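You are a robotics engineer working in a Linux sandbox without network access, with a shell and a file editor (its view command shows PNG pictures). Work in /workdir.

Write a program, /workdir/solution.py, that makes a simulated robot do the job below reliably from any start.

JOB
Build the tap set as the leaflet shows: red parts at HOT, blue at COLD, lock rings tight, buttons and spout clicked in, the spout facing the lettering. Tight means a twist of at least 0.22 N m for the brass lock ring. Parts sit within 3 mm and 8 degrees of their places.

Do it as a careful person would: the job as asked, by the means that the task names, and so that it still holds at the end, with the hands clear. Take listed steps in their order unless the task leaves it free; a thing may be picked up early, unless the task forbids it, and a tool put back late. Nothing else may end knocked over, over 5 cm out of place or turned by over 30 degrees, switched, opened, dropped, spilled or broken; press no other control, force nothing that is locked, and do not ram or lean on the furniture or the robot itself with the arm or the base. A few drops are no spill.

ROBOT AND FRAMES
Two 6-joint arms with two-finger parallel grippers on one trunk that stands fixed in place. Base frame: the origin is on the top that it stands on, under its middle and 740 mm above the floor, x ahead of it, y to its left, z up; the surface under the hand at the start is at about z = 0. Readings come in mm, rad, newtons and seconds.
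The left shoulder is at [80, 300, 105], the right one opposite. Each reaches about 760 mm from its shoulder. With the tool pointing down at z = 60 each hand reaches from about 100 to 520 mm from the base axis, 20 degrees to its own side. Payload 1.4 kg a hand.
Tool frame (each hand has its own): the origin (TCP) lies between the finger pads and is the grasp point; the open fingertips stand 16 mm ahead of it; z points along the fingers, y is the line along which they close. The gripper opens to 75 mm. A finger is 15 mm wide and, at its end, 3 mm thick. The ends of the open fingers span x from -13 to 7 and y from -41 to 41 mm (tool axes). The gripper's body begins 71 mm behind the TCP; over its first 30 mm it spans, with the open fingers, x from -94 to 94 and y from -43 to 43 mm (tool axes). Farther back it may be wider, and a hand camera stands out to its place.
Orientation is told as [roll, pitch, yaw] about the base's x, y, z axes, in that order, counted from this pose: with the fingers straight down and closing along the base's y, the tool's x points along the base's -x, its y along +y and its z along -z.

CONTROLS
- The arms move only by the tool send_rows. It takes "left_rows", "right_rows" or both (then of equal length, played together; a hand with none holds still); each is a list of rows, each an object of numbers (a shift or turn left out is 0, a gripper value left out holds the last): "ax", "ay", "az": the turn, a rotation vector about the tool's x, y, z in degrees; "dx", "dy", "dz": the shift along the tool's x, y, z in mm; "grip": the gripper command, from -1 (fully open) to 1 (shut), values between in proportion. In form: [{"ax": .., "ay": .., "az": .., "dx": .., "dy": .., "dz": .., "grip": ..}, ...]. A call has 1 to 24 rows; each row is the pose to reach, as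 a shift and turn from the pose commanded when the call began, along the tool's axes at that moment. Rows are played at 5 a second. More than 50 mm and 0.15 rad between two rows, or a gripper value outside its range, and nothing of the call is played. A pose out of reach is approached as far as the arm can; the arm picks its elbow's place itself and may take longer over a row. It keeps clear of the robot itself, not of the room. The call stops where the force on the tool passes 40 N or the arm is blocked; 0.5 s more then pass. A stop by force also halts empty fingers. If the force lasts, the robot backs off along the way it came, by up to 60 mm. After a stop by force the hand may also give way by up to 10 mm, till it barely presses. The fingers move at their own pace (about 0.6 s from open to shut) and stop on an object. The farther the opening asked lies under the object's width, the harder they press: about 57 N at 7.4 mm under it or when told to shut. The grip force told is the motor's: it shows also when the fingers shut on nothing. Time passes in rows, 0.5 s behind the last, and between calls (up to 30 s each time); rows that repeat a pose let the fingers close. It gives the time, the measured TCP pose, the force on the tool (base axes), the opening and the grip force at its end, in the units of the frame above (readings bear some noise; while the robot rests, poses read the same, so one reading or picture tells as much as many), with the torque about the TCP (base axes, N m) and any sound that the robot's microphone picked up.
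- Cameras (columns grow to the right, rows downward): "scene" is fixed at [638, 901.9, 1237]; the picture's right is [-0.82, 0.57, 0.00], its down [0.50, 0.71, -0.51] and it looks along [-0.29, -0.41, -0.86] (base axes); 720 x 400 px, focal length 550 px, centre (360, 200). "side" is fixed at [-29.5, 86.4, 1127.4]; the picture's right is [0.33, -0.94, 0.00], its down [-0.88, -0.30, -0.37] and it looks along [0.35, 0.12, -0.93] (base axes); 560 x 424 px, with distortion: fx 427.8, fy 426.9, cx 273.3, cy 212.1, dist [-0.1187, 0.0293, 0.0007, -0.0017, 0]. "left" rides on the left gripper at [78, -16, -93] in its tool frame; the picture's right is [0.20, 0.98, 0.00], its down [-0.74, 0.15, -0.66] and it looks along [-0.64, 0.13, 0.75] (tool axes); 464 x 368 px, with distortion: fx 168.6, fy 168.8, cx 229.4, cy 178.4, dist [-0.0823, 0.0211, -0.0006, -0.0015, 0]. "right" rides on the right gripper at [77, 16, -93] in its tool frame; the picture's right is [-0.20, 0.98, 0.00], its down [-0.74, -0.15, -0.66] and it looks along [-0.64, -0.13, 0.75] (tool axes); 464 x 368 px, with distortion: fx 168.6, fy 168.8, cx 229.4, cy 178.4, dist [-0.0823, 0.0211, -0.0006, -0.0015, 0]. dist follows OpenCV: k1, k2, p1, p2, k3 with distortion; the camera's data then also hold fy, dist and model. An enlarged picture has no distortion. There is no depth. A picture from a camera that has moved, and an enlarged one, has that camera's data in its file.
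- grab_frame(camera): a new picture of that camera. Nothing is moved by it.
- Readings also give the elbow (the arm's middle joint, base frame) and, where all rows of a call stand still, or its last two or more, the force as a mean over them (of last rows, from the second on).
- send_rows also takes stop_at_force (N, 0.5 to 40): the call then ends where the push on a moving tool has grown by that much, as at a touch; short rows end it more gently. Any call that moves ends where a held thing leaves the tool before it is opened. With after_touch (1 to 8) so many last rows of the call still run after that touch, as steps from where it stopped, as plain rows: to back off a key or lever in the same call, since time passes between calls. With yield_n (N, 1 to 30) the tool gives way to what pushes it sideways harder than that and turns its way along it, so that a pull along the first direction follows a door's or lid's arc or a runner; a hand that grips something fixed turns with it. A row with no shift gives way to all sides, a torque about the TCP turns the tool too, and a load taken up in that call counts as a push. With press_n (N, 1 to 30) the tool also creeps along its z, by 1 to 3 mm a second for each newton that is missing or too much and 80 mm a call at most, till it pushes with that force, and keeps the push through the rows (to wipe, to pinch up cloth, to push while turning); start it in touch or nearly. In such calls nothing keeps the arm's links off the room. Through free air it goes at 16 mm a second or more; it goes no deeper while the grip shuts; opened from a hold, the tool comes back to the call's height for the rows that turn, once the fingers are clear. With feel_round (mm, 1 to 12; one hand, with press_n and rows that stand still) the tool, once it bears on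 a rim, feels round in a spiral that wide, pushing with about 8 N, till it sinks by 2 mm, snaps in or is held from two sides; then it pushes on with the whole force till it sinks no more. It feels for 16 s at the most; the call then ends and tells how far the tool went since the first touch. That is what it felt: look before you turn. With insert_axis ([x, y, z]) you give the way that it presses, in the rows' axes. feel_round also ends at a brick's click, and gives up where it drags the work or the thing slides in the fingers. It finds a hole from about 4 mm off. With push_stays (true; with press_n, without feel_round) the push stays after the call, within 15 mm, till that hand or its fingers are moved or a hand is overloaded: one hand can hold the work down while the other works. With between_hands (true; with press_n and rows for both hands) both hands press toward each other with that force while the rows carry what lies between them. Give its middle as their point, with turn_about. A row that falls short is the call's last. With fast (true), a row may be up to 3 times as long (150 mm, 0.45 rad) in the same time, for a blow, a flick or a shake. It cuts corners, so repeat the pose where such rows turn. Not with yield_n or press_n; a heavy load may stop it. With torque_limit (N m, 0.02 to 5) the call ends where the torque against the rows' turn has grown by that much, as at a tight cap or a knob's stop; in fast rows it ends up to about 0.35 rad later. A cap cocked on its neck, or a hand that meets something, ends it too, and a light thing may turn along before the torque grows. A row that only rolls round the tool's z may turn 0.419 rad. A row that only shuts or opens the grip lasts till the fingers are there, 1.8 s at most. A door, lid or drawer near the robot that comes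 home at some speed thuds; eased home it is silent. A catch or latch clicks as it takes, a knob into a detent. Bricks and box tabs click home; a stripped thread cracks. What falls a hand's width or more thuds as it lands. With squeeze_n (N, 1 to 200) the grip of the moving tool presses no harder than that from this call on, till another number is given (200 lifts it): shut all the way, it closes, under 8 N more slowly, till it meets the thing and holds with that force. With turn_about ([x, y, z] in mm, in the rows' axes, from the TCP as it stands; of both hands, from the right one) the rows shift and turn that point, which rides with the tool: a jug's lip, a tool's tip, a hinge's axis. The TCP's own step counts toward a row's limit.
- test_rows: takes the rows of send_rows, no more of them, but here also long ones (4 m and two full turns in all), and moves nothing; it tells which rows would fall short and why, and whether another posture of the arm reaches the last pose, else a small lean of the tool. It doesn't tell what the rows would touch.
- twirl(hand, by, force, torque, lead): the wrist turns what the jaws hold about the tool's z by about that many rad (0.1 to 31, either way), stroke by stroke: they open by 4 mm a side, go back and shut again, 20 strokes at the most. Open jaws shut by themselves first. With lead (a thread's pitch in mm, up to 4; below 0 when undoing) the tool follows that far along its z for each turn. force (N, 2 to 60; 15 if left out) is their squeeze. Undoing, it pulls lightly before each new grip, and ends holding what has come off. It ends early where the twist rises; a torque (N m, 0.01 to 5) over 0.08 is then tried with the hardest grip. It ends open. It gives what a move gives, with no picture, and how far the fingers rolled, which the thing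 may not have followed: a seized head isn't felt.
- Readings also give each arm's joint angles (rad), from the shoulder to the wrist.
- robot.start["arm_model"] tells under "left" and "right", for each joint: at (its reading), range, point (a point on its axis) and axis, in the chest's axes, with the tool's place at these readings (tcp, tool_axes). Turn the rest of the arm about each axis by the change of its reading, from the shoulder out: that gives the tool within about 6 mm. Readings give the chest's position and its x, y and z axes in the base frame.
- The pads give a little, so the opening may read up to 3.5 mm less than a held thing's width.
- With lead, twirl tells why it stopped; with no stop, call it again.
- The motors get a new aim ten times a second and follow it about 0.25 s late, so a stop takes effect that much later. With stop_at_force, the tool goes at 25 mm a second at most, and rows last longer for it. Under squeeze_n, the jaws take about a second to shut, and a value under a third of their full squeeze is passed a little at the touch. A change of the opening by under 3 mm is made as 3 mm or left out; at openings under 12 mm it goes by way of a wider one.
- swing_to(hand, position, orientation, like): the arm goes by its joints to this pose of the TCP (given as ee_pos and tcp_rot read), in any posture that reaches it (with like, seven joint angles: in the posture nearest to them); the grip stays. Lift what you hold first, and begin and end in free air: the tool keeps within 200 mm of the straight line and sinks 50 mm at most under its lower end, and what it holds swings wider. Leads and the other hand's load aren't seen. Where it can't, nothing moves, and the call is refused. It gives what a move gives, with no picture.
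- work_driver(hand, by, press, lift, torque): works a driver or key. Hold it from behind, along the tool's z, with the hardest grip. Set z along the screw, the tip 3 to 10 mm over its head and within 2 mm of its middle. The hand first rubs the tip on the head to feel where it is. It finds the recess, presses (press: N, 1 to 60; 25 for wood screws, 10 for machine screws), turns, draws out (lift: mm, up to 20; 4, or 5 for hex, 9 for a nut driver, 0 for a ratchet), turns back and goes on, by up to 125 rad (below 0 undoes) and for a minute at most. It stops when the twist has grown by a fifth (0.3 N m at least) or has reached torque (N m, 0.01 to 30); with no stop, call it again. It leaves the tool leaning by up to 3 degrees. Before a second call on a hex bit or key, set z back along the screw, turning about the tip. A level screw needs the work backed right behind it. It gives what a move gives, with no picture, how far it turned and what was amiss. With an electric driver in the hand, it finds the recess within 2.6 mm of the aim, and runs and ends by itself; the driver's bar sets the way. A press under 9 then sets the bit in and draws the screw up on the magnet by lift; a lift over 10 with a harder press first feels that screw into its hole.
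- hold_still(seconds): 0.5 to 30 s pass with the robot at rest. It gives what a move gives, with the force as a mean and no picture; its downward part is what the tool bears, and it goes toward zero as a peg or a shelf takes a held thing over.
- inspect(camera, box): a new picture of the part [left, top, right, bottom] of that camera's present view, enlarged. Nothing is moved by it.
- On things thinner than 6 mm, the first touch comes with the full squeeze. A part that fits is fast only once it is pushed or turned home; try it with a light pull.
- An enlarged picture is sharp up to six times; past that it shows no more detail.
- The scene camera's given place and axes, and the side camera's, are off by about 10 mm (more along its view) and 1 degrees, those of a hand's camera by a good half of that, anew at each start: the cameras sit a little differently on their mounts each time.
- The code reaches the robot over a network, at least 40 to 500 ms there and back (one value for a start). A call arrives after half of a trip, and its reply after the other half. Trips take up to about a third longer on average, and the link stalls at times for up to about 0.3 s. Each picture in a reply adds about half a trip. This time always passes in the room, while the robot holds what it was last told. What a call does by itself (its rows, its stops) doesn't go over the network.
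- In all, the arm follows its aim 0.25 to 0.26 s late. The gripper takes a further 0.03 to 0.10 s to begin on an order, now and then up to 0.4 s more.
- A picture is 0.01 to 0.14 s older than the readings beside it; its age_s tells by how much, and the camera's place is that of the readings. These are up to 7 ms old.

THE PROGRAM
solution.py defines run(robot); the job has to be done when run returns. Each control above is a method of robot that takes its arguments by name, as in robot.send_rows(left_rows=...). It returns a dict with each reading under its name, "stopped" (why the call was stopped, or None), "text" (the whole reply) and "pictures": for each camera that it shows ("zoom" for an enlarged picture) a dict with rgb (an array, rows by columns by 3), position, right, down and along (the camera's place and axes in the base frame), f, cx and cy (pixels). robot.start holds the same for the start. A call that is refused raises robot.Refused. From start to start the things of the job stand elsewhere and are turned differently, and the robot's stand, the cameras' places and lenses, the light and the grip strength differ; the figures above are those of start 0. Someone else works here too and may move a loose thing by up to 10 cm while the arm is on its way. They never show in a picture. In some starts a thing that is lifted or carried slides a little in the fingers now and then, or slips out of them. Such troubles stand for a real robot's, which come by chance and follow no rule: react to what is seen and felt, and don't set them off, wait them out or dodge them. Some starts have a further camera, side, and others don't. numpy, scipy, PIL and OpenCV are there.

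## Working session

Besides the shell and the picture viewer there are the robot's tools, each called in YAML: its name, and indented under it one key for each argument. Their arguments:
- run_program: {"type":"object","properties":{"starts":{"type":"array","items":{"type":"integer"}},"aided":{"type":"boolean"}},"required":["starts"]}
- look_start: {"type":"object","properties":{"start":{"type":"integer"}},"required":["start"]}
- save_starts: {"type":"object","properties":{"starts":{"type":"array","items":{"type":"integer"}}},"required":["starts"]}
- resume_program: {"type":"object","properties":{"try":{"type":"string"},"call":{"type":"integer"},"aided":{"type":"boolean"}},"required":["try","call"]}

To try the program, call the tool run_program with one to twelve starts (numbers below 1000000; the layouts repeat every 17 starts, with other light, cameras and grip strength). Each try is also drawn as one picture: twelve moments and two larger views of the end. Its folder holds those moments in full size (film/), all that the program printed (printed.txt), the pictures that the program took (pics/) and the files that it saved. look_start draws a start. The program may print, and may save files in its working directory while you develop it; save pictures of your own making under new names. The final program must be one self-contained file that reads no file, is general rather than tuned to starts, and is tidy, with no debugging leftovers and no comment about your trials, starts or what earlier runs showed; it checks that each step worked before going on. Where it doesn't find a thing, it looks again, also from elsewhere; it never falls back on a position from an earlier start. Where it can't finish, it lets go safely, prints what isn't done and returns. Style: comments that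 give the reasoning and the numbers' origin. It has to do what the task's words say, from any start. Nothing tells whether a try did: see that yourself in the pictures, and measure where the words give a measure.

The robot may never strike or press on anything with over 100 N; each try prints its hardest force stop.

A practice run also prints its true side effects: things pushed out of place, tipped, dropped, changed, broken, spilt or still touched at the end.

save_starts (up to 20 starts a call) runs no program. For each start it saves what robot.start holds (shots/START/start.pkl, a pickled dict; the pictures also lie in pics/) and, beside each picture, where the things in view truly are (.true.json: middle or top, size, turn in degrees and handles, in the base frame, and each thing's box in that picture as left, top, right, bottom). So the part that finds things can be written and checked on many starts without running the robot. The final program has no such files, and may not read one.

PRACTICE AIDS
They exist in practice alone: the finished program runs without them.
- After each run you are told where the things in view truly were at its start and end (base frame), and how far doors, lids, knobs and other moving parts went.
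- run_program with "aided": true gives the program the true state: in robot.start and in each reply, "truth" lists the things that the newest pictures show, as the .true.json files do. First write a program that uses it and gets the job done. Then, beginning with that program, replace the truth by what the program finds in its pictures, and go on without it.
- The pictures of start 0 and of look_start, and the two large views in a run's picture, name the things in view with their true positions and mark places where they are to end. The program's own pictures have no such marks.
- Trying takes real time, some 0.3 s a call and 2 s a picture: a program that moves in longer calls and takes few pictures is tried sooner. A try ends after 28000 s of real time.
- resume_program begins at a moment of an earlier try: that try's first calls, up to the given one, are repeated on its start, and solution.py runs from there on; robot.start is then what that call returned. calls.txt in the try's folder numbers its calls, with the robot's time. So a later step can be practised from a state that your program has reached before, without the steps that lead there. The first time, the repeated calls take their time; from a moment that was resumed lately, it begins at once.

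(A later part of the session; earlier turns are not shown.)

```bash
cd /workdir; cat src/a_core.py
```

```text
import functools
import itertools

import cv2
import numpy as np
from scipy.optimize import least_squares
from scipy.spatial.transform import Rotation

# ----------------------------------------------------------------------------------------------
# Poses: 4 x 4 matrices, in mm. Most helpers also take stacks of them.
# ----------------------------------------------------------------------------------------------

DOWN = np.diag([-1.0, 1.0, -1.0, 1.0])      # the tool at roll = pitch = yaw = 0


def shift(x=0.0, y=0.0, z=0.0):
    x, y, z = np.broadcast_arrays(x, y, z)
    T = np.tile(np.eye(4), x.shape + (1, 1))
    T[..., 0, 3], T[..., 1, 3], T[..., 2, 3] = x, y, z
    return T


def turn(axis, degrees):
    a = np.radians(degrees)
    i, j = {'x': (1, 2), 'y': (2, 0), 'z': (0, 1)}[axis]
    T = np.tile(np.eye(4), np.shape(a) + (1, 1))
    T[..., i, i] = T[..., j, j] = np.cos(a)
    T[..., j, i], T[..., i, j] = np.sin(a), -np.sin(a)
    return T


def step(v):
    """The pose for a shift v[:3] in mm and a rotation vector v[3:] in degrees."""
    v = np.asarray(v, float)
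    T = shift(v[..., 0], v[..., 1], v[..., 2])
    T[..., :3, :3] = Rotation.from_rotvec(v[..., 3:].reshape(-1, 3), degrees=True).as_matrix().reshape(v.shape[:-1] + (3, 3))
    return T


def gap(A, B):
    """The step that leads from A to B, along A's axes."""
    D = inv(A) @ B
    return np.concatenate([D[..., :3, 3], Rotation.from_matrix(D[..., :3, :3]).as_rotvec(degrees=True)], axis=-1)


def lever(B):
    """The matrix that turns a small step of a pose A into the step of the pose A @ B."""
    return np.array([gap(B, step(v) @ B) for v in 0.01 * np.eye(6)]).T / 0.01


def carry(T, points):
    return np.asarray(points, float) @ np.swapaxes(T[..., :3, :3], -1, -2) + (
        T[..., None, :3, 3] if T.ndim > 2 else T[:3, 3])


def unit(v):
    return v / (norm(v, axis=-1, keepdims=True) + 1e-12)


def heading(v):
    return np.degrees(np.arctan2(v[..., 1], v[..., 0]))


def wrap(degrees, period=360.0):
    return (degrees + period / 2) % period - period / 2


def angle(a, b):
    return np.degrees(np.arccos(np.clip(np.sum(unit(a) * unit(b), axis=-1), -1, 1)))


def line(A, B, stride=25.0, twist=6.0):
    """Poses on the straight way from A (left out) to B, at most stride mm or twist degrees apart."""
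    d = gap(A, B)
    n = int(max(1, np.ceil(norm(d[:3]) / stride), np.ceil(norm(d[3:]) / twist)))
    return np.array([A @ step(d * k / n) for k in range(1, n + 1)])


def tool_at(point, facing, lean=0.0):
    """The tool with its fingers leaning from straight down toward the heading 'facing'."""
    point = np.asarray(point, float)
    return shift(*np.moveaxis(point, -1, 0)) @ turn('z', facing) @ turn('y', -np.asarray(lean)) @ DOWN


inv = np.linalg.inv
norm = np.linalg.norm
UP = np.array([0.0, 0.0, 1.0])


class Trouble(Exception):
    """A step did not work; the text says what was seen or felt."""


class Stopped(Trouble):
    """The robot ended a move early."""


# ----------------------------------------------------------------------------------------------
# Pictures
# ----------------------------------------------------------------------------------------------

def camera_pose(picture):
    T = shift(*picture['position'])
    T[:3, :3] = Rotation.from_matrix(np.c_[picture['right'], picture['down'], picture['along']]).as_matrix()
    return T


class View:
    """A picture. That of a hand's camera keeps the arm's reading, so its place follows the calibration."""

    def __init__(self, picture, arm=None):
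        self.rgb = picture['rgb']
        self.size = np.array(self.rgb.shape[1::-1])
        self.focal = np.array([picture['f'], picture.get('fy', picture['f'])])
        self.centre = np.array([picture['cx'], picture['cy']])
        self.dist = np.array(picture.get('dist', np.zeros(5)), float)
        self.arm, self.pose = arm, camera_pose(picture)
        if arm:
            self.read = self.pose @ inv(arm.told_mount)
            self.opening = arm.opening
            self.update()

    def update(self):
        self.hand = self.arm.true_pose(self.read)
        self.pose = self.hand @ self.arm.mount

    @property
    def eye(self):
        return self.pose[:3, 3]

    def project(self, points):
        """Pixels of points in the base frame; far outside the picture for those out of view."""
        X = (points - self.eye) @ self.pose[:3, :3]
        xy = X[..., :2] / np.maximum(X[..., 2:], 1e-3)
        r2 = np.sum(xy * xy, axis=-1, keepdims=True)
        xy = np.where(r2 < 6.0, xy, 50.0)       # the lens formula folds back beyond the field of view
        if self.dist.any():
            k1, k2, p1, p2, k3 = self.dist
            r2, x, y = np.minimum(r2, 6.0), xy[..., :1], xy[..., 1:]
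            xy = xy * (1 + r2 * (k1 + r2 * (k2 + r2 * k3))) + np.concatenate(
                [2 * p1 * x * y + p2 * (r2 + 2 * x * x), p1 * (r2 + 2 * y * y) + 2 * p2 * x * y], axis=-1)
        return xy * self.focal + self.centre

    def inside(self, pixels, border=3):
        return np.all((pixels >= border) & (pixels <= self.size - 1 - border), axis=-1)

    def rays(self, pixels):
        pixels = np.asarray(pixels, float)
        xy = ((pixels - self.centre) / self.focal).reshape(-1, 1, 2)
        if self.dist.any():
            xy = cv2.undistortPointsIter(xy, np.eye(3), self.dist, None, None, (cv2.TERM_CRITERIA_COUNT, 20, 0))
        d = np.c_[xy.reshape(-1, 2), np.ones(len(xy))] @ self.pose[:3, :3].T
        return unit(d).reshape(pixels.shape[:-1] + (3,))

    def on_ray(self, rays, z):
        return self.eye + rays * ((z - self.eye[2]) / np.minimum(rays[..., 2], -1e-3))[..., None]

    def at_height(self, pixels, z):
        return self.on_ray(self.rays(pixels), z)

    def own(self):
        """The hand's own parts in this view, as (shape, pose)."""
        return hand_parts(self.hand, self.opening)

    def scale(self, point):
        """Pixels a millimetre at this point."""
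        return self.focal[0] / max((point - self.eye) @ self.pose[:3, 2], 10.0)


# ----------------------------------------------------------------------------------------------
# The arms
# ----------------------------------------------------------------------------------------------

# Measured on the arms: how far each joint trails its aim (degrees), and its stiffness (N m a degree).
FRICTION = np.array([0.2, 0.33, 0.25, 0.28, 0.25, 0.25])
STIFFNESS = np.radians([80, 80, 80, 10, 10, 10])


def as_row(values):
    return dict(zip(('dx', 'dy', 'dz', 'ax', 'ay', 'az'), map(float, values)))


class Link:
    """The robot, with the newest of all its readings and all sounds that it has heard."""

    def __init__(self, robot):
        self.robot, self.readings, self.sounds = robot, dict(robot.start), ''

    def call(self, control, **arguments):
        reply = getattr(self.robot, control)(**arguments)
        self.readings.update(reply)
        self.sounds += ' %s' % reply['heard'] if reply.get('heard') else ''
        return reply


class Arm:
    """Kinematics, calibration and moves of one arm. Poses are true ones unless they are called 'read'.

    Joint angles, in degrees, are: heading, shoulder, elbow, wrist pitch, wrist swing, wrist roll.
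    """

    def __init__(self, link, name):
        self.link, self.name = link, name
        start = link.robot.start
        model = start['arm_model'][name]
        used = [i for i, (low, high) in enumerate(model['range']) if high > low]
        points = np.array(model['point'])[used] + start['chest position']
        axes = unit(np.array(model['axis'])[used])
        tool = shift(*(np.array(model['tcp']) + start['chest position']))
        tool[:3, :3] = Rotation.from_matrix(np.array(model['tool_axes']).T).as_matrix()
        # The last two axes meet in the wrist's centre, so the joints can be solved in closed form.
        wrist = points[4] + axes[4] * ((points[5] - points[4]) @ axes[4])
        self.base = np.r_[points[0][:2], points[1][2]]
        self.shoulder = norm(points[1] - self.base)
        self.links = [norm(points[2] - points[1]), norm(points[3] - points[2]), norm(wrist - points[3])]
        self.wrist = carry(inv(tool), wrist)
        at = self.joints(tool)
        sense = np.sign(np.sum(self.chain(at)[2] * axes, axis=1))
        room = np.degrees(np.array(model['range'])[used] - np.array(model['at'])[used, None])
        self.limits = np.sort(at[:, None] + sense[:, None] * room, axis=1)
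        self.side = np.sign(self.base[1])
        self.first, self.command, self.sag = self.read, self.read, np.zeros(6)
        self.load = self.held = None      # the thing in the fingers, and its pose in the tool's frame
        self.told_mount = inv(self.read) @ camera_pose(start['pictures'][name])
        self.set_errors(np.zeros(21))

    # -- kinematics

    def chain(self, q):
        """The tool's pose, and a point on each joint's axis and that axis."""
        q = np.moveaxis(np.asarray(q, float), -1, 0)
        frames = [shift(*self.base) @ turn('z', q[0])]
        frames.append(frames[-1] @ shift(x=self.shoulder) @ turn('y', q[1]))
        frames.append(frames[-1] @ shift(z=self.links[0]) @ turn('y', q[2]))
        frames.append(frames[-1] @ shift(z=self.links[1]) @ turn('y', q[3]))
        frames.append(frames[-1] @ shift(z=self.links[2]) @ turn('x', q[4]))
        frames.append(frames[-1] @ turn('z', q[5]))
        points = np.stack([f[..., :3, 3] for f in frames], axis=-2)
        axes = np.stack([f[..., :3, k] for f, k in zip(frames, (2, 1, 1, 1, 0, 2))], axis=-2)
        return frames[-1] @ shift(*-self.wrist), points, axes

    def joints(self, T):
        """The joint angles for a pose, elbow up; beyond the arm's length, those of the arm stretched toward it."""
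        centre = T[..., :3, :3] @ self.wrist + T[..., :3, 3] - self.base
        first = heading(centre)
        R = turn('z', -first) @ T
        pitch = np.arctan2(R[..., 0, 2], R[..., 2, 2]) % (2 * np.pi)
        swing = -np.arcsin(np.clip(R[..., 1, 2], -1, 1))
        roll = np.arctan2(R[..., 1, 0], R[..., 1, 1])
        upper, fore, hand = self.links
        out = norm(centre[..., :2], axis=-1) - self.shoulder - hand * np.sin(pitch)
        high = centre[..., 2] - hand * np.cos(pitch)
        elbow = np.arccos(np.clip((out ** 2 + high ** 2 - upper ** 2 - fore ** 2) / (2 * upper * fore), -1, 1))
        shoulder = np.arctan2(out, high) - np.arctan2(fore * np.sin(elbow), upper + fore * np.cos(elbow))
        rest = np.degrees([shoulder, elbow, pitch - shoulder - elbow, swing, roll])
        return np.stack([first, *rest], axis=-1)

    def room(self, T):
        """Degrees that the motor nearest to its end has left in this true pose. Also counted, at 0.6 degrees
        a mm, is the room before the arm is straight, or so folded that the robot refuses: it keeps a point
        behind the camera some 85 mm from the upper arm's axis and from the foot's."""
        q = self.motors(T)
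        foot, shoulder, elbow, wrist = np.moveaxis(self.chain(q)[1][..., :4, :], -2, 0)
        gaps = [sum(self.links[:2]) - norm(wrist - shoulder, axis=-1)]
        point = (T @ shift(41, 0, -117))[..., :3, 3] - shoulder
        for way in (unit(elbow - shoulder), unit(foot * [1, 1, 0] - shoulder)):
            gaps.append(norm(point - way * np.maximum(np.sum(point * way, axis=-1, keepdims=True), 0), axis=-1) - 80)
        return np.minimum(np.minimum(q - self.limits[:, 0], self.limits[:, 1] - q).min(axis=-1), 0.6 * np.min(gaps, axis=0))

    # -- calibration

    def set_errors(self, errors):
        """Six of the camera's mount, the six motors' zeros, the give of four joints, five of the arm's foot."""
        self.errors = errors
        self.mount = self.told_mount @ step(errors[:6])
        self.foot = shift(*self.base[:2]) @ step(np.r_[errors[16:], 0]) @ shift(*-self.base[:2])

    def joint_errors(self, q):
        # A joint gives in proportion to the weight's lever about it. The masses (kg) of upper arm,
        # forearm, wrist and gripper are rough: their scale goes into the fitted give (degrees a N m).
        tool, points, axes = self.chain(q)
        masses = ((1.2, (points[..., 1, :] + points[..., 2, :]) / 2, 2), (1.0, (points[..., 2, :] + points[..., 3, :]) / 2, 3),
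                  (0.4, points[..., 4, :], 4), (0.9, points[..., 5, :] + 70 * tool[..., :3, 2], 6))
        torque = np.zeros(np.shape(q))
        for kg, centre, carried_by in masses:
            lever = np.cross(centre[..., None, :] - points, -UP)
            torque += kg * 9.81e-3 * np.sum(lever * axes, axis=-1) * (np.arange(6) < carried_by)
        return self.errors[6:12] + np.r_[0, self.errors[12:16], 0] * torque

    def true_pose(self, read):
        q = self.joints(read)
        return self.foot @ self.chain(q + self.joint_errors(q))[0]

    def motors(self, true):
        """The angles that the motors read in this true pose."""
        q = self.joints(inv(self.foot) @ true)
        return q - self.joint_errors(q - self.joint_errors(q))

    # -- readings

    @property
    def read(self):
        readings = self.link.readings
        T = shift(*readings[self.name + '_ee_pos'])
        T[:3, :3] = Rotation.from_euler('xyz', readings[self.name + '_tcp_rot']).as_matrix()
        return T @ DOWN

    @property
    def pose(self):
        return self.true_pose(self.read)

    @property
    def opening(self):
        return self.link.readings[self.name + '_opening']

    def lens(self, pose=None):
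        """A view for working out pixels only: that of the camera with the hand in this pose."""
        view = View(self.link.robot.start['pictures'][self.name])
        view.pose = (self.pose if pose is None else pose) @ self.mount
        return view

    def look(self):
        return View(self.link.call('grab_frame', camera=self.name)['pictures'][self.name], self)

    def zoom(self, box):
        reply = self.link.call('inspect', camera=self.name, box=[int(round(v)) for v in np.clip(box, 0, np.tile(self.lens().size, 2))])
        return View(reply['pictures']['zoom'], self)

    # -- moves

    def play(self, goals, rest=0, **options):
        """Command these read poses, in as many rows as they need, and rest some rows at the last."""
        reads = [self.command]
        for T in goals:
            reads.extend(line(reads[-1], T, 45.0, 8.2))      # a row may be 50 mm and 8.6 degrees long
        reads += reads[-1:] * rest
        part, later = reads[1:25], reads[25:]
        reply = self.link.call('send_rows', **{self.name + '_rows': [as_row(gap(self.command, T)) for T in part]}, **options)
        self.command = part[-1]
        if reply['stopped']:
            self.command = self.read
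            raise Stopped('the %s arm stopped: %s' % (self.name, reply['stopped']))
        if any('out of reach' in key for key in reply):      # by a little, or only on the way, this does no harm
            self.anchor()
            if norm(gap(self.read, part[-1])[:3]) > (60 if later else 12):
                raise Stopped('the %s arm cannot get there' % self.name)
        if later:
            self.play(later, **options)

    def allows(self, poses):
        """Whether the robot would let the hand come from above and go through these true poses, even 5 mm
        nearer to its foot. It knows its own body best."""
        inward = shift(*unit((self.base - poses[0][:3, 3]) * [1, 1, 0]) * 5)
        reads = self.chain(self.motors(inward @ np.asarray(poses)))[0]
        first = self.joints(reads[0])
        above = self.chain(np.r_[first[0], -10, 95, 75, first[4:]])[0]
        way = [*self.joint_way(self.command, above, 150)[::-3][::-1], *self.joint_way(above, reads[0], 60)[::-2][::-1], *reads[1:]]
        return 'fall short' not in self.link.robot.test_rows(**{self.name + '_rows': [as_row(gap(self.command, T)) for T in way[-24:]]})['text']

    def aim(self, angles, **options):
        limited = np.clip(angles, *(self.limits + [0.5, -0.5]).T)
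        self.play(self.chain(limited)[0], **options)

    def follow(self, poses, rest=2):
        """Go through true poses, then let the soft joints come to rest for some rows."""
        self.aim(self.motors(np.asarray(poses)) + self.sag, rest=rest)

    def settle(self, goal, within=0.8, tries=3):
        """Come to rest close to a true pose, in free air. A sway that dies away leaves each joint in
        the middle of its friction; what is left then is the arm's sag, which later aims allow for."""
        q = self.motors(goal)
        sways = np.multiply.outer([1, -0.85, 0.7, -0.55, 0.4, -0.25, 0, 0], 2.2 * FRICTION)
        for _ in range(tries):
            self.aim(q + self.sag + sways)
            self.sag = np.clip(self.sag + 0.6 * (q - self.joints(self.read)), -1.5, 1.5)
            if norm(gap(self.pose, goal)[:3]) < within:
                break

    def glide(self, poses, push=0.0, point=None, **options):
        """Follow true poses closely: each joint is aimed ahead by its friction. With a push (N, straight
        down through the point) each is also aimed as far beyond as that force will bend it back."""
        q = self.motors(np.asarray(poses))
        ahead = FRICTION * np.tanh(np.diff(q, axis=0, prepend=[self.joints(self.read)]) / 0.15)
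        tool, points, axes = self.chain(q[-1])
        at = tool[:3, 3] if point is None else carry(inv(self.foot), point)
        bend = np.sum(np.cross(at - points, -UP) * axes, axis=-1) / 1000 / STIFFNESS
        aims = q + self.sag + ahead + np.multiply.outer(np.broadcast_to(push, len(q)), bend)
        return self.aim([*aims, aims[-1]], **options)

    def reach(self, goal, within=0.9):
        """Go straight to a true pose near things, where there is no room to sway."""
        self.glide(line(self.pose, goal, 8.0, 4.0))
        for _ in range(4):
            if not within < norm(gap(self.pose, goal)[:3]) < 10:      # farther off, something is in the way
                break
            self.sag = np.clip(self.sag + 0.3 * (self.motors(goal) - self.joints(self.read)), -1.5, 1.5)
            self.glide([goal])

    def anchor(self):
        """Make the commanded pose known again after a stop, by commanding the pose that is read."""
        readings, read = self.link.readings, self.read
        try:
            self.link.call('swing_to', hand=self.name, position=readings[self.name + '_ee_pos'],
                           orientation=readings[self.name + '_tcp_rot'], like=readings[self.name + '_joint angles'])
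        except self.link.robot.Refused:
            pass
        self.command = read

    def joint_way(self, A, B, stride=35.0):
        """Poses from A to B with all joints turning evenly, which stays within their ranges."""
        a, b = self.joints(A), self.joints(B)
        coarse = self.chain(np.linspace(a, b, 6))[0]
        length = sum(max(norm(d[:3]) / stride, norm(d[3:]) / 7.0) for d in map(gap, coarse[:-1], coarse[1:]))
        return self.chain(np.linspace(a, b, int(length) + 2)[1:])[0]

    def set_grip(self, opening, **options):
        row = {'grip': float(np.clip(1 - 2 * opening / 75.0, -1, 1))}
        return self.link.call('send_rows', **{self.name + '_rows': [row, row]}, **options)

    def around(self, facing, reach, z, lean, roll=0.0):
        """A pose given from this arm's base; headings count toward the arm's own side."""
        a = np.radians(facing * self.side)
        point = np.stack([self.base[0] + reach * np.cos(a), self.base[1] + reach * np.sin(a), z + 0 * a], axis=-1)
        return tool_at(point, facing * self.side, lean) @ turn('z', roll)

    def limbs(self, pose):
        """The upper arm and the forearm with the hand in this pose, as (shape, pose)."""
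        _, points, axes = self.chain(self.joints(pose))
        ways = unit(points[2:4] - points[1:3])
        frames = shift(*points[1:3].T)
        frames[:, :3, :3] = np.stack([np.cross(axes[1:3], ways), axes[1:3], ways], axis=-1)
        return [(LIMB, frame) for frame in frames]
```

```bash
cd /workdir; cat src/b_shapes.py src/b_things.py src/e_room.py
```

```text
# ----------------------------------------------------------------------------------------------
# Shapes
# ----------------------------------------------------------------------------------------------

TABLE, CREAM, WOOD, BRASS, GOLD, CHROME, RED, BLUE, DARK = range(9)


class Shape:
    """A surface of quadrilaterals, made of skins. A skin is a stack of rings of corners, each ring
    counterclockwise seen from the next, with the material of each band between two rings."""

    def __init__(self, *skins):
        self.skins = skins
        quads, materials, ends, sides = [], [], [], []
        for rings, paint in skins:
            after = np.roll(rings, -1, axis=1)
            index = sum(map(len, quads)) + np.arange(rings[1:, :, 0].size).reshape(len(rings) - 1, -1)
            quads.append(np.stack([rings[:-1], after[:-1], after[1:], rings[1:]], axis=2).reshape(-1, 4, 3))
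            materials.append(np.repeat(np.broadcast_to(paint, len(index)), index.shape[1]))
            ends += [np.stack(pair, axis=2).reshape(-1, 2, 3) for pair in ((rings[1:-1], after[1:-1]), (rings[:-1], rings[1:]))]
            sides += [np.stack(pair, axis=2).reshape(-1, 2) for pair in ((index[:-1], index[1:]), (np.roll(index, 1, axis=1), index))]
        self.quads, self.materials, self.ends, self.sides = map(np.concatenate, (quads, materials, ends, sides))
        across = np.cross(self.quads[:, 2] - self.quads[:, 0], self.quads[:, 3] - self.quads[:, 1])
        self.areas, self.normals, self.middles = norm(across, axis=1) / 2, unit(across), self.quads.mean(axis=1)
        one, other = self.sides.T
        self.sharp = (angle(self.normals[one], self.normals[other]) > 28) | (self.materials[one] != self.materials[other])
        self.sharp &= (self.materials[one] != DARK) | (self.materials[other] != DARK)      # these creases do not show
        corners = self.quads.reshape(-1, 3)
        self.low, self.high = corners.min(axis=0), corners.max(axis=0)
        self.middle, self.radius = (self.low + self.high) / 2, norm(self.high - self.low) / 2

    def __add__(self, other):
        return Shape(*self.skins, *other.skins)

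    def moved(self, T):
        order = 1 if np.linalg.det(T) > 0 else -1
        return Shape(*((carry(T, rings[:, ::order]), paint) for rings, paint in self.skins))

    def facing(self, eye):
        return np.sum((eye - self.middles) * self.normals, axis=1) > 0

    def hides(self, eye, points):
        """Which points lie behind the surface, seen from the eye."""
        hidden = np.zeros(len(points), bool)
        rays = points - eye
        rays = rays - 0.6 * unit(rays)      # a point must not be hidden by the face that it lies on
        near = norm(np.cross(unit(rays), self.middle - eye), axis=1) < self.radius
        quads = self.quads[self.facing(eye)] - eye
        if near.any() and len(quads):
            # A ray meets a face where it is a sum of the rays to its corners with no negative share.
            walls = np.cross(np.roll(quads, -1, axis=1), quads)
            within = np.all(walls.astype(np.float32) @ rays[near].T.astype(np.float32) >= 0, axis=1)
            normals = self.normals[self.facing(eye)]
            behind = normals @ rays[near].T < np.sum(normals * quads.mean(axis=1), axis=1)[:, None]
            hidden[near] = np.any(within & behind, axis=0)
        return hidden

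    def edges(self, eye, spacing):
        """Marks on the outline and the creases in sight: the number of the edge and the place along it."""
        front = self.facing(eye)[self.sides]
        chosen = np.flatnonzero((front[:, 0] != front[:, 1]) | (front[:, 0] & self.sharp))
        a, b = np.moveaxis(self.ends[chosen], 1, 0)
        lengths = norm(np.cross(b - a, unit(a - eye)), axis=1)
        total = np.cumsum(lengths)
        places = np.arange(spacing / 2, total[-1], spacing)
        k = np.searchsorted(total, places)
        numbers, along = chosen[k], 1 - (total[k] - places) / lengths[k]
        seen = ~self.hides(eye, self.marks(numbers, along)[0])
        return numbers[seen], along[seen]

    def marks(self, numbers, along):
        a, b = np.moveaxis(self.ends[numbers], 1, 0)
        return a + (b - a) * along[:, None], unit(b - a)

    def scatter(self, count):
        """Points spread evenly over the surface, with the number of the face that each lies on."""
        total = np.cumsum(self.areas)
        faces = np.searchsorted(total, (np.arange(count) + 0.5) * total[-1] / count)
        u, v = (np.arange(count)[:, None] * [0.7549, 0.5698] % 1).T[..., None]      # an even 2-D sequence
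        a, b, c, d = np.moveaxis(self.quads[faces], 1, 0)
        return (a + (b - a) * u) * (1 - v) + (d + (c - d) * u) * v, faces


def lathe(outline, paint, corners=40):
    """A turned body, from its (radius, height) outline drawn upward on the outside."""
    a = np.arange(corners) * 2 * np.pi / corners
    r, z = np.array(outline, float).T[..., None]
    return Shape((np.stack([r * np.cos(a), r * np.sin(a), z + 0 * a], axis=-1), paint))


def prism(sections, paint):
    """A body with flat sides, from its (x from, x to, y from, y to, z) sections, closed at both ends."""
    rings = [[(x0, y0, z), (x1, y0, z), (x1, y1, z), (x0, y1, z)] for x0, x1, y0, y1, z in sections]
    caps = [np.tile(np.mean(ring, axis=0), (4, 1)) for ring in (rings[0], rings[-1])]
    return Shape((np.array([caps[0], *rings, caps[1]], float), paint))


def block(x0, x1, y0, y1, z0, z1, paint):
    return prism([(x0, x1, y0, y1, z0), (x0, x1, y0, y1, z1)], paint)
# The finger's sections from its root to its tip, for the finger on the +y side with its pad at y = 0.
FINGER = [(-72, 9, 3.2, 29, -66), (-62, 7.8, 2.5, 22.6, -55), (-25.8, 7.4, -0.4, 6.3, -15.2), (-7.1, 7.7, -0.4, 1.75, 9.7),
          (-4, 5.5, -0.4, 1.7, 11.7)]
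TIP = 14.0      # the fingers touch a table this far ahead of the TCP, a little beyond what is seen of them
MIRROR = np.diag([1.0, -1.0, 1.0, 1.0])
BODY = block(-92, 12, -43, 43, -130, -68, DARK)
CAMERA = block(55, 96, -35, 35, -125, -74, DARK)
WRIST = block(-90, 2, -45, 45, -215, -130, DARK)
LIMB = lathe([(0, -50), (55, -50), (55, 300), (0, 300)], DARK, 12)


@functools.lru_cache(64)
def fingers(opening, sections=5):
    finger = prism(FINGER[-sections:], DARK).moved(shift(y=opening / 2))
    return finger + finger.moved(MIRROR)


def hand_parts(hand, opening):
    return [(fingers(round(opening, 1)), hand), (BODY, hand)]


# The deck's frame: the origin on its top at the middle seat, x away from the lettering, y toward HOT.
DECK_HEIGHT, SEAT_HEIGHT, SEAT_PITCH = 56.3, 13.0, 100.0
SEAT = lathe([(9.5, 0), (13.55, 0), (13.55, SEAT_HEIGHT), (9.5, SEAT_HEIGHT), (9.5, 0)], BRASS)
DECK = (block(-58.1, 49.5, -159.8, 159.8, -17.4, 0, CREAM) + block(-58.1, 49.5, -159.8, -142, -DECK_HEIGHT, -17.4, CREAM)
        + block(-58.1, 49.5, 142, 159.8, -DECK_HEIGHT, -17.4, CREAM)
        + SEAT.moved(shift(y=-SEAT_PITCH)) + SEAT + SEAT.moved(shift(y=SEAT_PITCH)))


def valve_shape(colour):
    body = [(0, 0), (8.1, 0), (8.9, 0.8), (8.9, 7.9), (8.9, 22), (12.5, 22), (12.5, 25), (7, 25), (7, 31.9), (5, 34), (5, 44), (0, 44)]
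    return (lathe(body, [colour] * 3 + [BRASS] * 4 + [colour] * 2 + [BRASS] * 2, 32)
            + prism([(-3.5, 3.5, -3.5, 3.5, 44), (-3.5, 3.5, -3.5, 3.5, 63.8), (-2.6, 2.6, -2.6, 2.6, 66.3)], BRASS)
            + lathe([(2.6, 66.3), (2.6, 75.2), (1.8, 76), (0, 76)], BRASS, 16))


def handle_shape():
    shape = lathe([(5, 0), (10.1, 0), (10.1, 5), (13.8, 7.3), (16.6, 12.3), (16.7, 16.8), (14.8, 22.1), (9, 22.6), (6, 22.6)], GOLD, 32)
    shape += Shape((np.array([[(-k, -k, z), (k, -k, z), (k, k, z), (-k, k, z)] for k, z in ((6, 22.6), (3.75, 22.6), (3.75, 0), (6, 0))], float), GOLD))
    arm = lathe([(3.9, 13), (5.6, 24), (4.5, 27), (0, 28.3)], CHROME, 16).moved(shift(z=14.8) @ turn('y', 90))
    return sum((arm.moved(turn('z', a)) for a in (0, 90, 180, 270)), shape)


SPOUT_RISE, SPOUT_BEND, SPOUT_ARC = 81.7, 39.5, 148.3


def along_spout(degrees):
    """The frame on the spout's tube this far round its bend, with z along the tube."""
    return shift(x=-SPOUT_BEND, z=SPOUT_RISE) @ turn('y', -np.asarray(degrees, float)) @ shift(x=SPOUT_BEND)


def spout_shape():
    foot = lathe([(0, 0), (7.7, 0), (8.9, 1.2), (8.9, 21), (16.3, 21), (16.3, 23), (10.5, 27), (10.5, SPOUT_RISE)], [BRASS] * 3 + [CHROME] * 4, 24)
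    bend = Shape((carry(along_spout(np.linspace(0, SPOUT_ARC, 15)), carry(turn('z', np.arange(24) * 15), [(10.5, 0, 0)])[:, 0]), CHROME))
    return foot + bend + lathe([(10.5, 0), (12, 0), (12, 14.3), (0, 14.3)], GOLD, 24).moved(along_spout(SPOUT_ARC))


def across(z, turns=36):
    """Pinches across a part's axis at this height: frames whose y is the line along which fingers close."""
    return shift(z=z) @ turn('z', np.arange(turns) * 360 / turns)


class Kind:
    """A kind of thing. Its frame has the origin in the middle of its underside, and z up as it is fitted.

    period: the turn about z after which it looks the same, 0 for a round one.
    pinches: where it can be taken, as (frames, width, cost).
    rests: the ways in which it lies still on a table, as (turn about x, turn about y).
    over, home: its height above the deck while it is aimed, and once it is fitted.
    proud: how far above home it may stand when it has entered its seat but is not yet pushed in.
    """

    def __init__(self, name, shape, period, pinches=(), rests=((0, 0),), over=0.0, home=0.0, proud=2.5):
        self.name, self.shape, self.period, self.pinches = name, shape, period, pinches
        self.over, self.home, self.proud = over, home, proud
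        self.rests = [self.grounded(turn('x', x) @ turn('y', y) @ shift(*-shape.middle)) for x, y in rests]
        self.turns = turn('z', np.arange(0, 360, period if 0 < period < 360 else 10))

    def grounded(self, pose):
        """This pose, raised or lowered till the thing touches the table."""
        return shift(z=-carry(pose, self.shape.quads)[..., 2].min()) @ pose

    def seen_resting(self, pose, eye, level):
        """This pose, moved along the line of sight, which a picture tells least, till it rests at this level."""
        way = carry(pose, self.shape.middle) - eye
        return shift(*way * (level + self.grounded(pose)[2, 3] - pose[2, 3]) / way[2]) @ pose

    def grips(self):
        """The tool's poses (in the part's frame) that take it at a pinch and touch it nowhere else, with their
        widths and costs. The tips reach 2 to 11 mm past the pinch and may be 4 mm off its middle, to get at a
        part that is hemmed in; a deep bite in the middle is safest."""
        pitch, bite, aside = np.array(list(itertools.product(np.arange(-180, 180, 7.5), (2, 5, 8, 11), (-4, 0, 4)))).T
        points, found = cloud(self.shape, self.shape.radius / 12), []
        heights, backs, outsides = np.array([(z, x, y) for x, _, _, y, z in FINGER]).T
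        for frames, width, cost in self.pinches:
            for frame in frames:
                tools = frame @ turn('y', -pitch) @ DOWN @ shift(x=aside, z=bite - TIP)
                x, y, z = np.moveaxis(carry(inv(tools), points), -1, 0)
                beside = (np.abs(y) > width / 2 + 1) & (np.abs(y) < opening_for(width) / 2 + np.interp(z, heights, outsides) + 2)
                fouled = beside & (z < TIP + 1) & (x < 10) & (x > np.interp(z, heights, backs) - 2) | (z < heights[0] + 6)
                free = ~fouled.any(axis=1)
                found.append((tools[free], np.full(free.sum(), width), (cost + 2.5 * (11 - bite) + 7 * np.abs(aside))[free]))
        return tuple(map(np.concatenate, zip(*found)))


def opening_for(width):
    return np.minimum(np.round(width + 16), 75)


# The valve's top pin ends 68 mm above the deck, so parts that go over it are aimed from a little higher.
RED_VALVE, BLUE_VALVE = (Kind(name + ' valve', valve_shape(colour), 90, [(across(56, 4), 7, 0), (across(61, 4), 7, 20)], over=24, home=-8.3)
                         for name, colour in (('red', RED), ('blue', BLUE)))
RING = Kind('lock ring', lathe([(16, 0), (17.8, 0), (18, 15), (17, 16), (7.6, 16), (7.6, 13), (14, 13), (14, 0), (16, 0)], BRASS), 0,
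            [(across(9), 36, 0)], over=76, home=9.2)
BELL = Kind('bell cover', lathe([(23, 0), (27, 0), (27, 2.9), (22.4, 5.9), (22.5, 22), (20.8, 27.5), (18.7, 32.3), (16.4, 35), (13.4, 36.7),
                                 (5.5, 38), (5.5, 35.5), (12, 34.5), (15, 32.8), (17, 30.5), (19.5, 24), (20, 0), (23, 0)], CHROME), 0, [(across(17), 45, 0)], over=76)
HANDLE = Kind('cross handle', handle_shape(), 90, [(across(15.5, 4), 56.6, 0), (turn('z', 45) @ across(15.5, 4), 33.4, 20)], over=76, home=38)
RED_BUTTON, BLUE_BUTTON = BUTTONS = tuple(Kind(name + ' button', lathe([(0, 0), (8.5, 0), (8.5, 11), (7.2, 12.5), (0, 12.5)], colour, 32), 0,
                                [(across(8), 17, 0)], over=76, home=60, proud=4.5) for name, colour in (('red', RED), ('blue', BLUE)))
COLLAR = Kind('collar', lathe([(20, 0), (27, 0), (27, 8.9), (18.9, 14), (14.05, 14), (14.05, 0), (20, 0)], GOLD), 0, [(across(6.5), 54, 0)], over=36)
SPOUT = Kind('spout', spout_shape(), 360,
             [(across(z, 24), 21, 0) for z in (55, 75)] + [(along_spout(a) @ across(0, 24), 21, a / 10) for a in range(15, 140, 20)],
             rests=((93, 0), (-93, 0)), over=26, home=-8, proud=14)
BLOCK = Kind('block', block(-35, 35, -100, 100, 0, 26, WOOD), 180)
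HOLE_FLOOR = 5.0      # mm over the table, in the block's holes
LEAFLET = Kind('leaflet', prism([(-210, 210, -96.5, 96, 0), (-210, 210, 90, 96.5, 265)], CREAM), 360)


class Thing:
    def __init__(self, kind, pose):
        self.kind, self.shape, self.pose, self.fitted = kind, kind.shape, pose, False

    def move_to(self, seen):
        """Take the place and turn of this pose, but stay on the same support: a picture tells heights worst."""
        self.pose = shift(z=self.pose[2, 3] - self.kind.grounded(self.pose)[2, 3]) @ self.kind.grounded(seen)

    @property
    def middle(self):
        return carry(self.pose, self.shape.middle)
# ----------------------------------------------------------------------------------------------
# Room to move
# ----------------------------------------------------------------------------------------------

@functools.lru_cache(64)
def cloud(shape, spacing):
    return shape.scatter(int(shape.areas.sum() / spacing ** 2))[0]


def dense(shape, pose):
    return carry(pose, cloud(shape, 1.2 if shape.radius < 180 else 2.5))


@functools.lru_cache(64)
def hand_cloud(opening):
    """Points on the hand, densest at the fingertips, which come nearest to things."""
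    corners = prism([*FINGER[:-1], (*FINGER[-2][:4], TIP)], DARK).skins[0][0][1:-1]
    rails = [np.linspace(a, b, n).reshape(-1, 3) for a, b, n in zip(corners[:-1], corners[1:], (2, 6, 7, 2))]
    tip = np.linspace(corners[-2:, :2].reshape(-1, 3), corners[-2:, :1:-1].reshape(-1, 3), 2).reshape(-1, 3)
    finger = np.vstack([*rails, tip, corners.mean(axis=1)]) + [0, opening / 2, 0]
    # The bulky parts count 4 mm larger than they are, since they are farther from what the camera measures.
    bulk = [shape.middle + (shape.high - shape.low + 8) / 2 * grid((1, 0.5), (1, 0.5), (1, 1)) for shape in (BODY, CAMERA, WRIST)]
    return np.vstack([finger, finger * [1, -1, 1], *bulk])


class Heights:
    """The height of whatever stands at each place, for keeping clear of it."""

    CELL, CORNER, SIZE = 2.0, np.array([-300.0, -1100.0]), (650, 1100)

    def __init__(self, things):
        self.maps = {0: np.zeros(self.SIZE, np.float32)}
        for shape, pose in things:
            points = dense(shape, pose)
            np.maximum.at(self.maps[0], self.cells(points), points[:, 2].astype(np.float32))

    def cells(self, points):
        index = np.clip(((points[..., :2] - self.CORNER) / self.CELL).astype(int), 0, np.subtract(self.SIZE, 1))
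        return index[..., 0], index[..., 1]

    def at(self, points, margin):
        """The greatest height within this margin of each point."""
        if margin not in self.maps:
            disc = cv2.getStructuringElement(cv2.MORPH_ELLIPSE, (2 * int(margin / self.CELL) + 1,) * 2)
            self.maps[margin] = cv2.dilate(self.maps[0], disc)
        return self.maps[margin][self.cells(points)]

    def clearance(self, poses, points, margin):
        """For each pose, how far the lowest of the points stays over what is within the margin."""
        placed = carry(poses, points)
        return np.min(placed[..., 2] - self.at(placed, margin), axis=-1)

    def shows(self, eyes, points):
        """Whether nothing stands between each eye and each point."""
        ways = unit(eyes[..., None, :] - points)
        return np.all([self.at(p, 2) <= p[..., 2] + 2 for p in (points + ways * d for d in (8, 16, 28, 42, 60, 80, 110, 150))], axis=0)


class Cover:
    """What the known things hide in a view, in cells of 0.01 rad, with a rim of one cell for their errors."""

    def __init__(self, view, things):
        self.view, self.cell = view, view.focal[0] / 100
        self.depth = np.full((view.size[::-1] / self.cell).astype(int) + 1, 1e4, np.float32)
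        points = np.vstack([dense(*thing) for thing in things])
        pixels = view.project(points)
        seen = view.inside(pixels, 0)
        np.minimum.at(self.depth, self.cells(pixels[seen]), norm(points[seen] - view.eye, axis=1).astype(np.float32))
        self.depth = cv2.erode(self.depth, np.ones((3, 3)))

    def cells(self, pixels):
        index = (np.clip(pixels, 0, self.view.size - 1) / self.cell).astype(int)
        return index[..., 1], index[..., 0]

    def shows(self, points, pixels):
        return self.view.inside(pixels) & (norm(points - self.view.eye, axis=-1) < self.depth[self.cells(pixels)] + 12)


def plan_route(arm, goal, heights, points):
    """True poses from where the arm is to the goal that keep these points (tool axes) well clear."""
    a, b = arm.joints(arm.pose), arm.joints(goal)
    folded = arm.joints(arm.around(0, 200, 270, 35))
    # Two waypoints: each end drawn some way toward a high, folded posture, and a little at random.
    draws = np.random.default_rng(0).random((160, 2, 8))
    draws[0] = [0, 0.5, 0.5, 0.5, 0.5, 0.5, 0.5, 0.5]
    ends = np.array([a, b])
    vias = ends + draws[..., :1] * (folded - ends) * [0, 1, 1, 1, 0.7, 0] + (draws[..., 2:] - 0.5) * [20, 30, 30, 30, 0, 0] * draws[..., 1:2]
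    knots = np.concatenate([np.tile(a, (len(vias), 1, 1)), np.clip(vias, *(arm.limits + [8, -8]).T), np.tile(b, (len(vias), 1, 1))], axis=1)
    knots[0, 1:3] = a, b
    shares = np.r_[0:1:5j, 1.1:1.9:9j, 2:3:5j]
    blend = np.maximum(1 - np.abs(shares[:, None] - np.arange(4)), 0)
    poses = arm.chain(blend @ knots)[0]
    lengths = norm(np.diff(carry(poses, [(0, 0, 0), (0, 0, -150)]), axis=1), axis=-1).mean(axis=-1)
    # The arm trails and cuts corners by up to 20 mm, and a part not yet seen may stand 76 mm high.
    placed = carry(poses, points)
    lack = sum(weight * np.maximum(level + 10 - placed[..., 2], 0).max(axis=-1)
               for weight, level in ((1.0, heights.at(placed, 6)), (0.15, heights.at(placed, 24)), (0.03, 76.0)))
    costs = np.sum(lengths * (1 + (lack[:, 1:] + lack[:, :-1]) / 2), axis=1)
    best = arm.chain(knots[np.argmin(costs)])[0]
    return np.concatenate([arm.joint_way(A, B) for A, B in zip(best[:-1], best[1:])])
```

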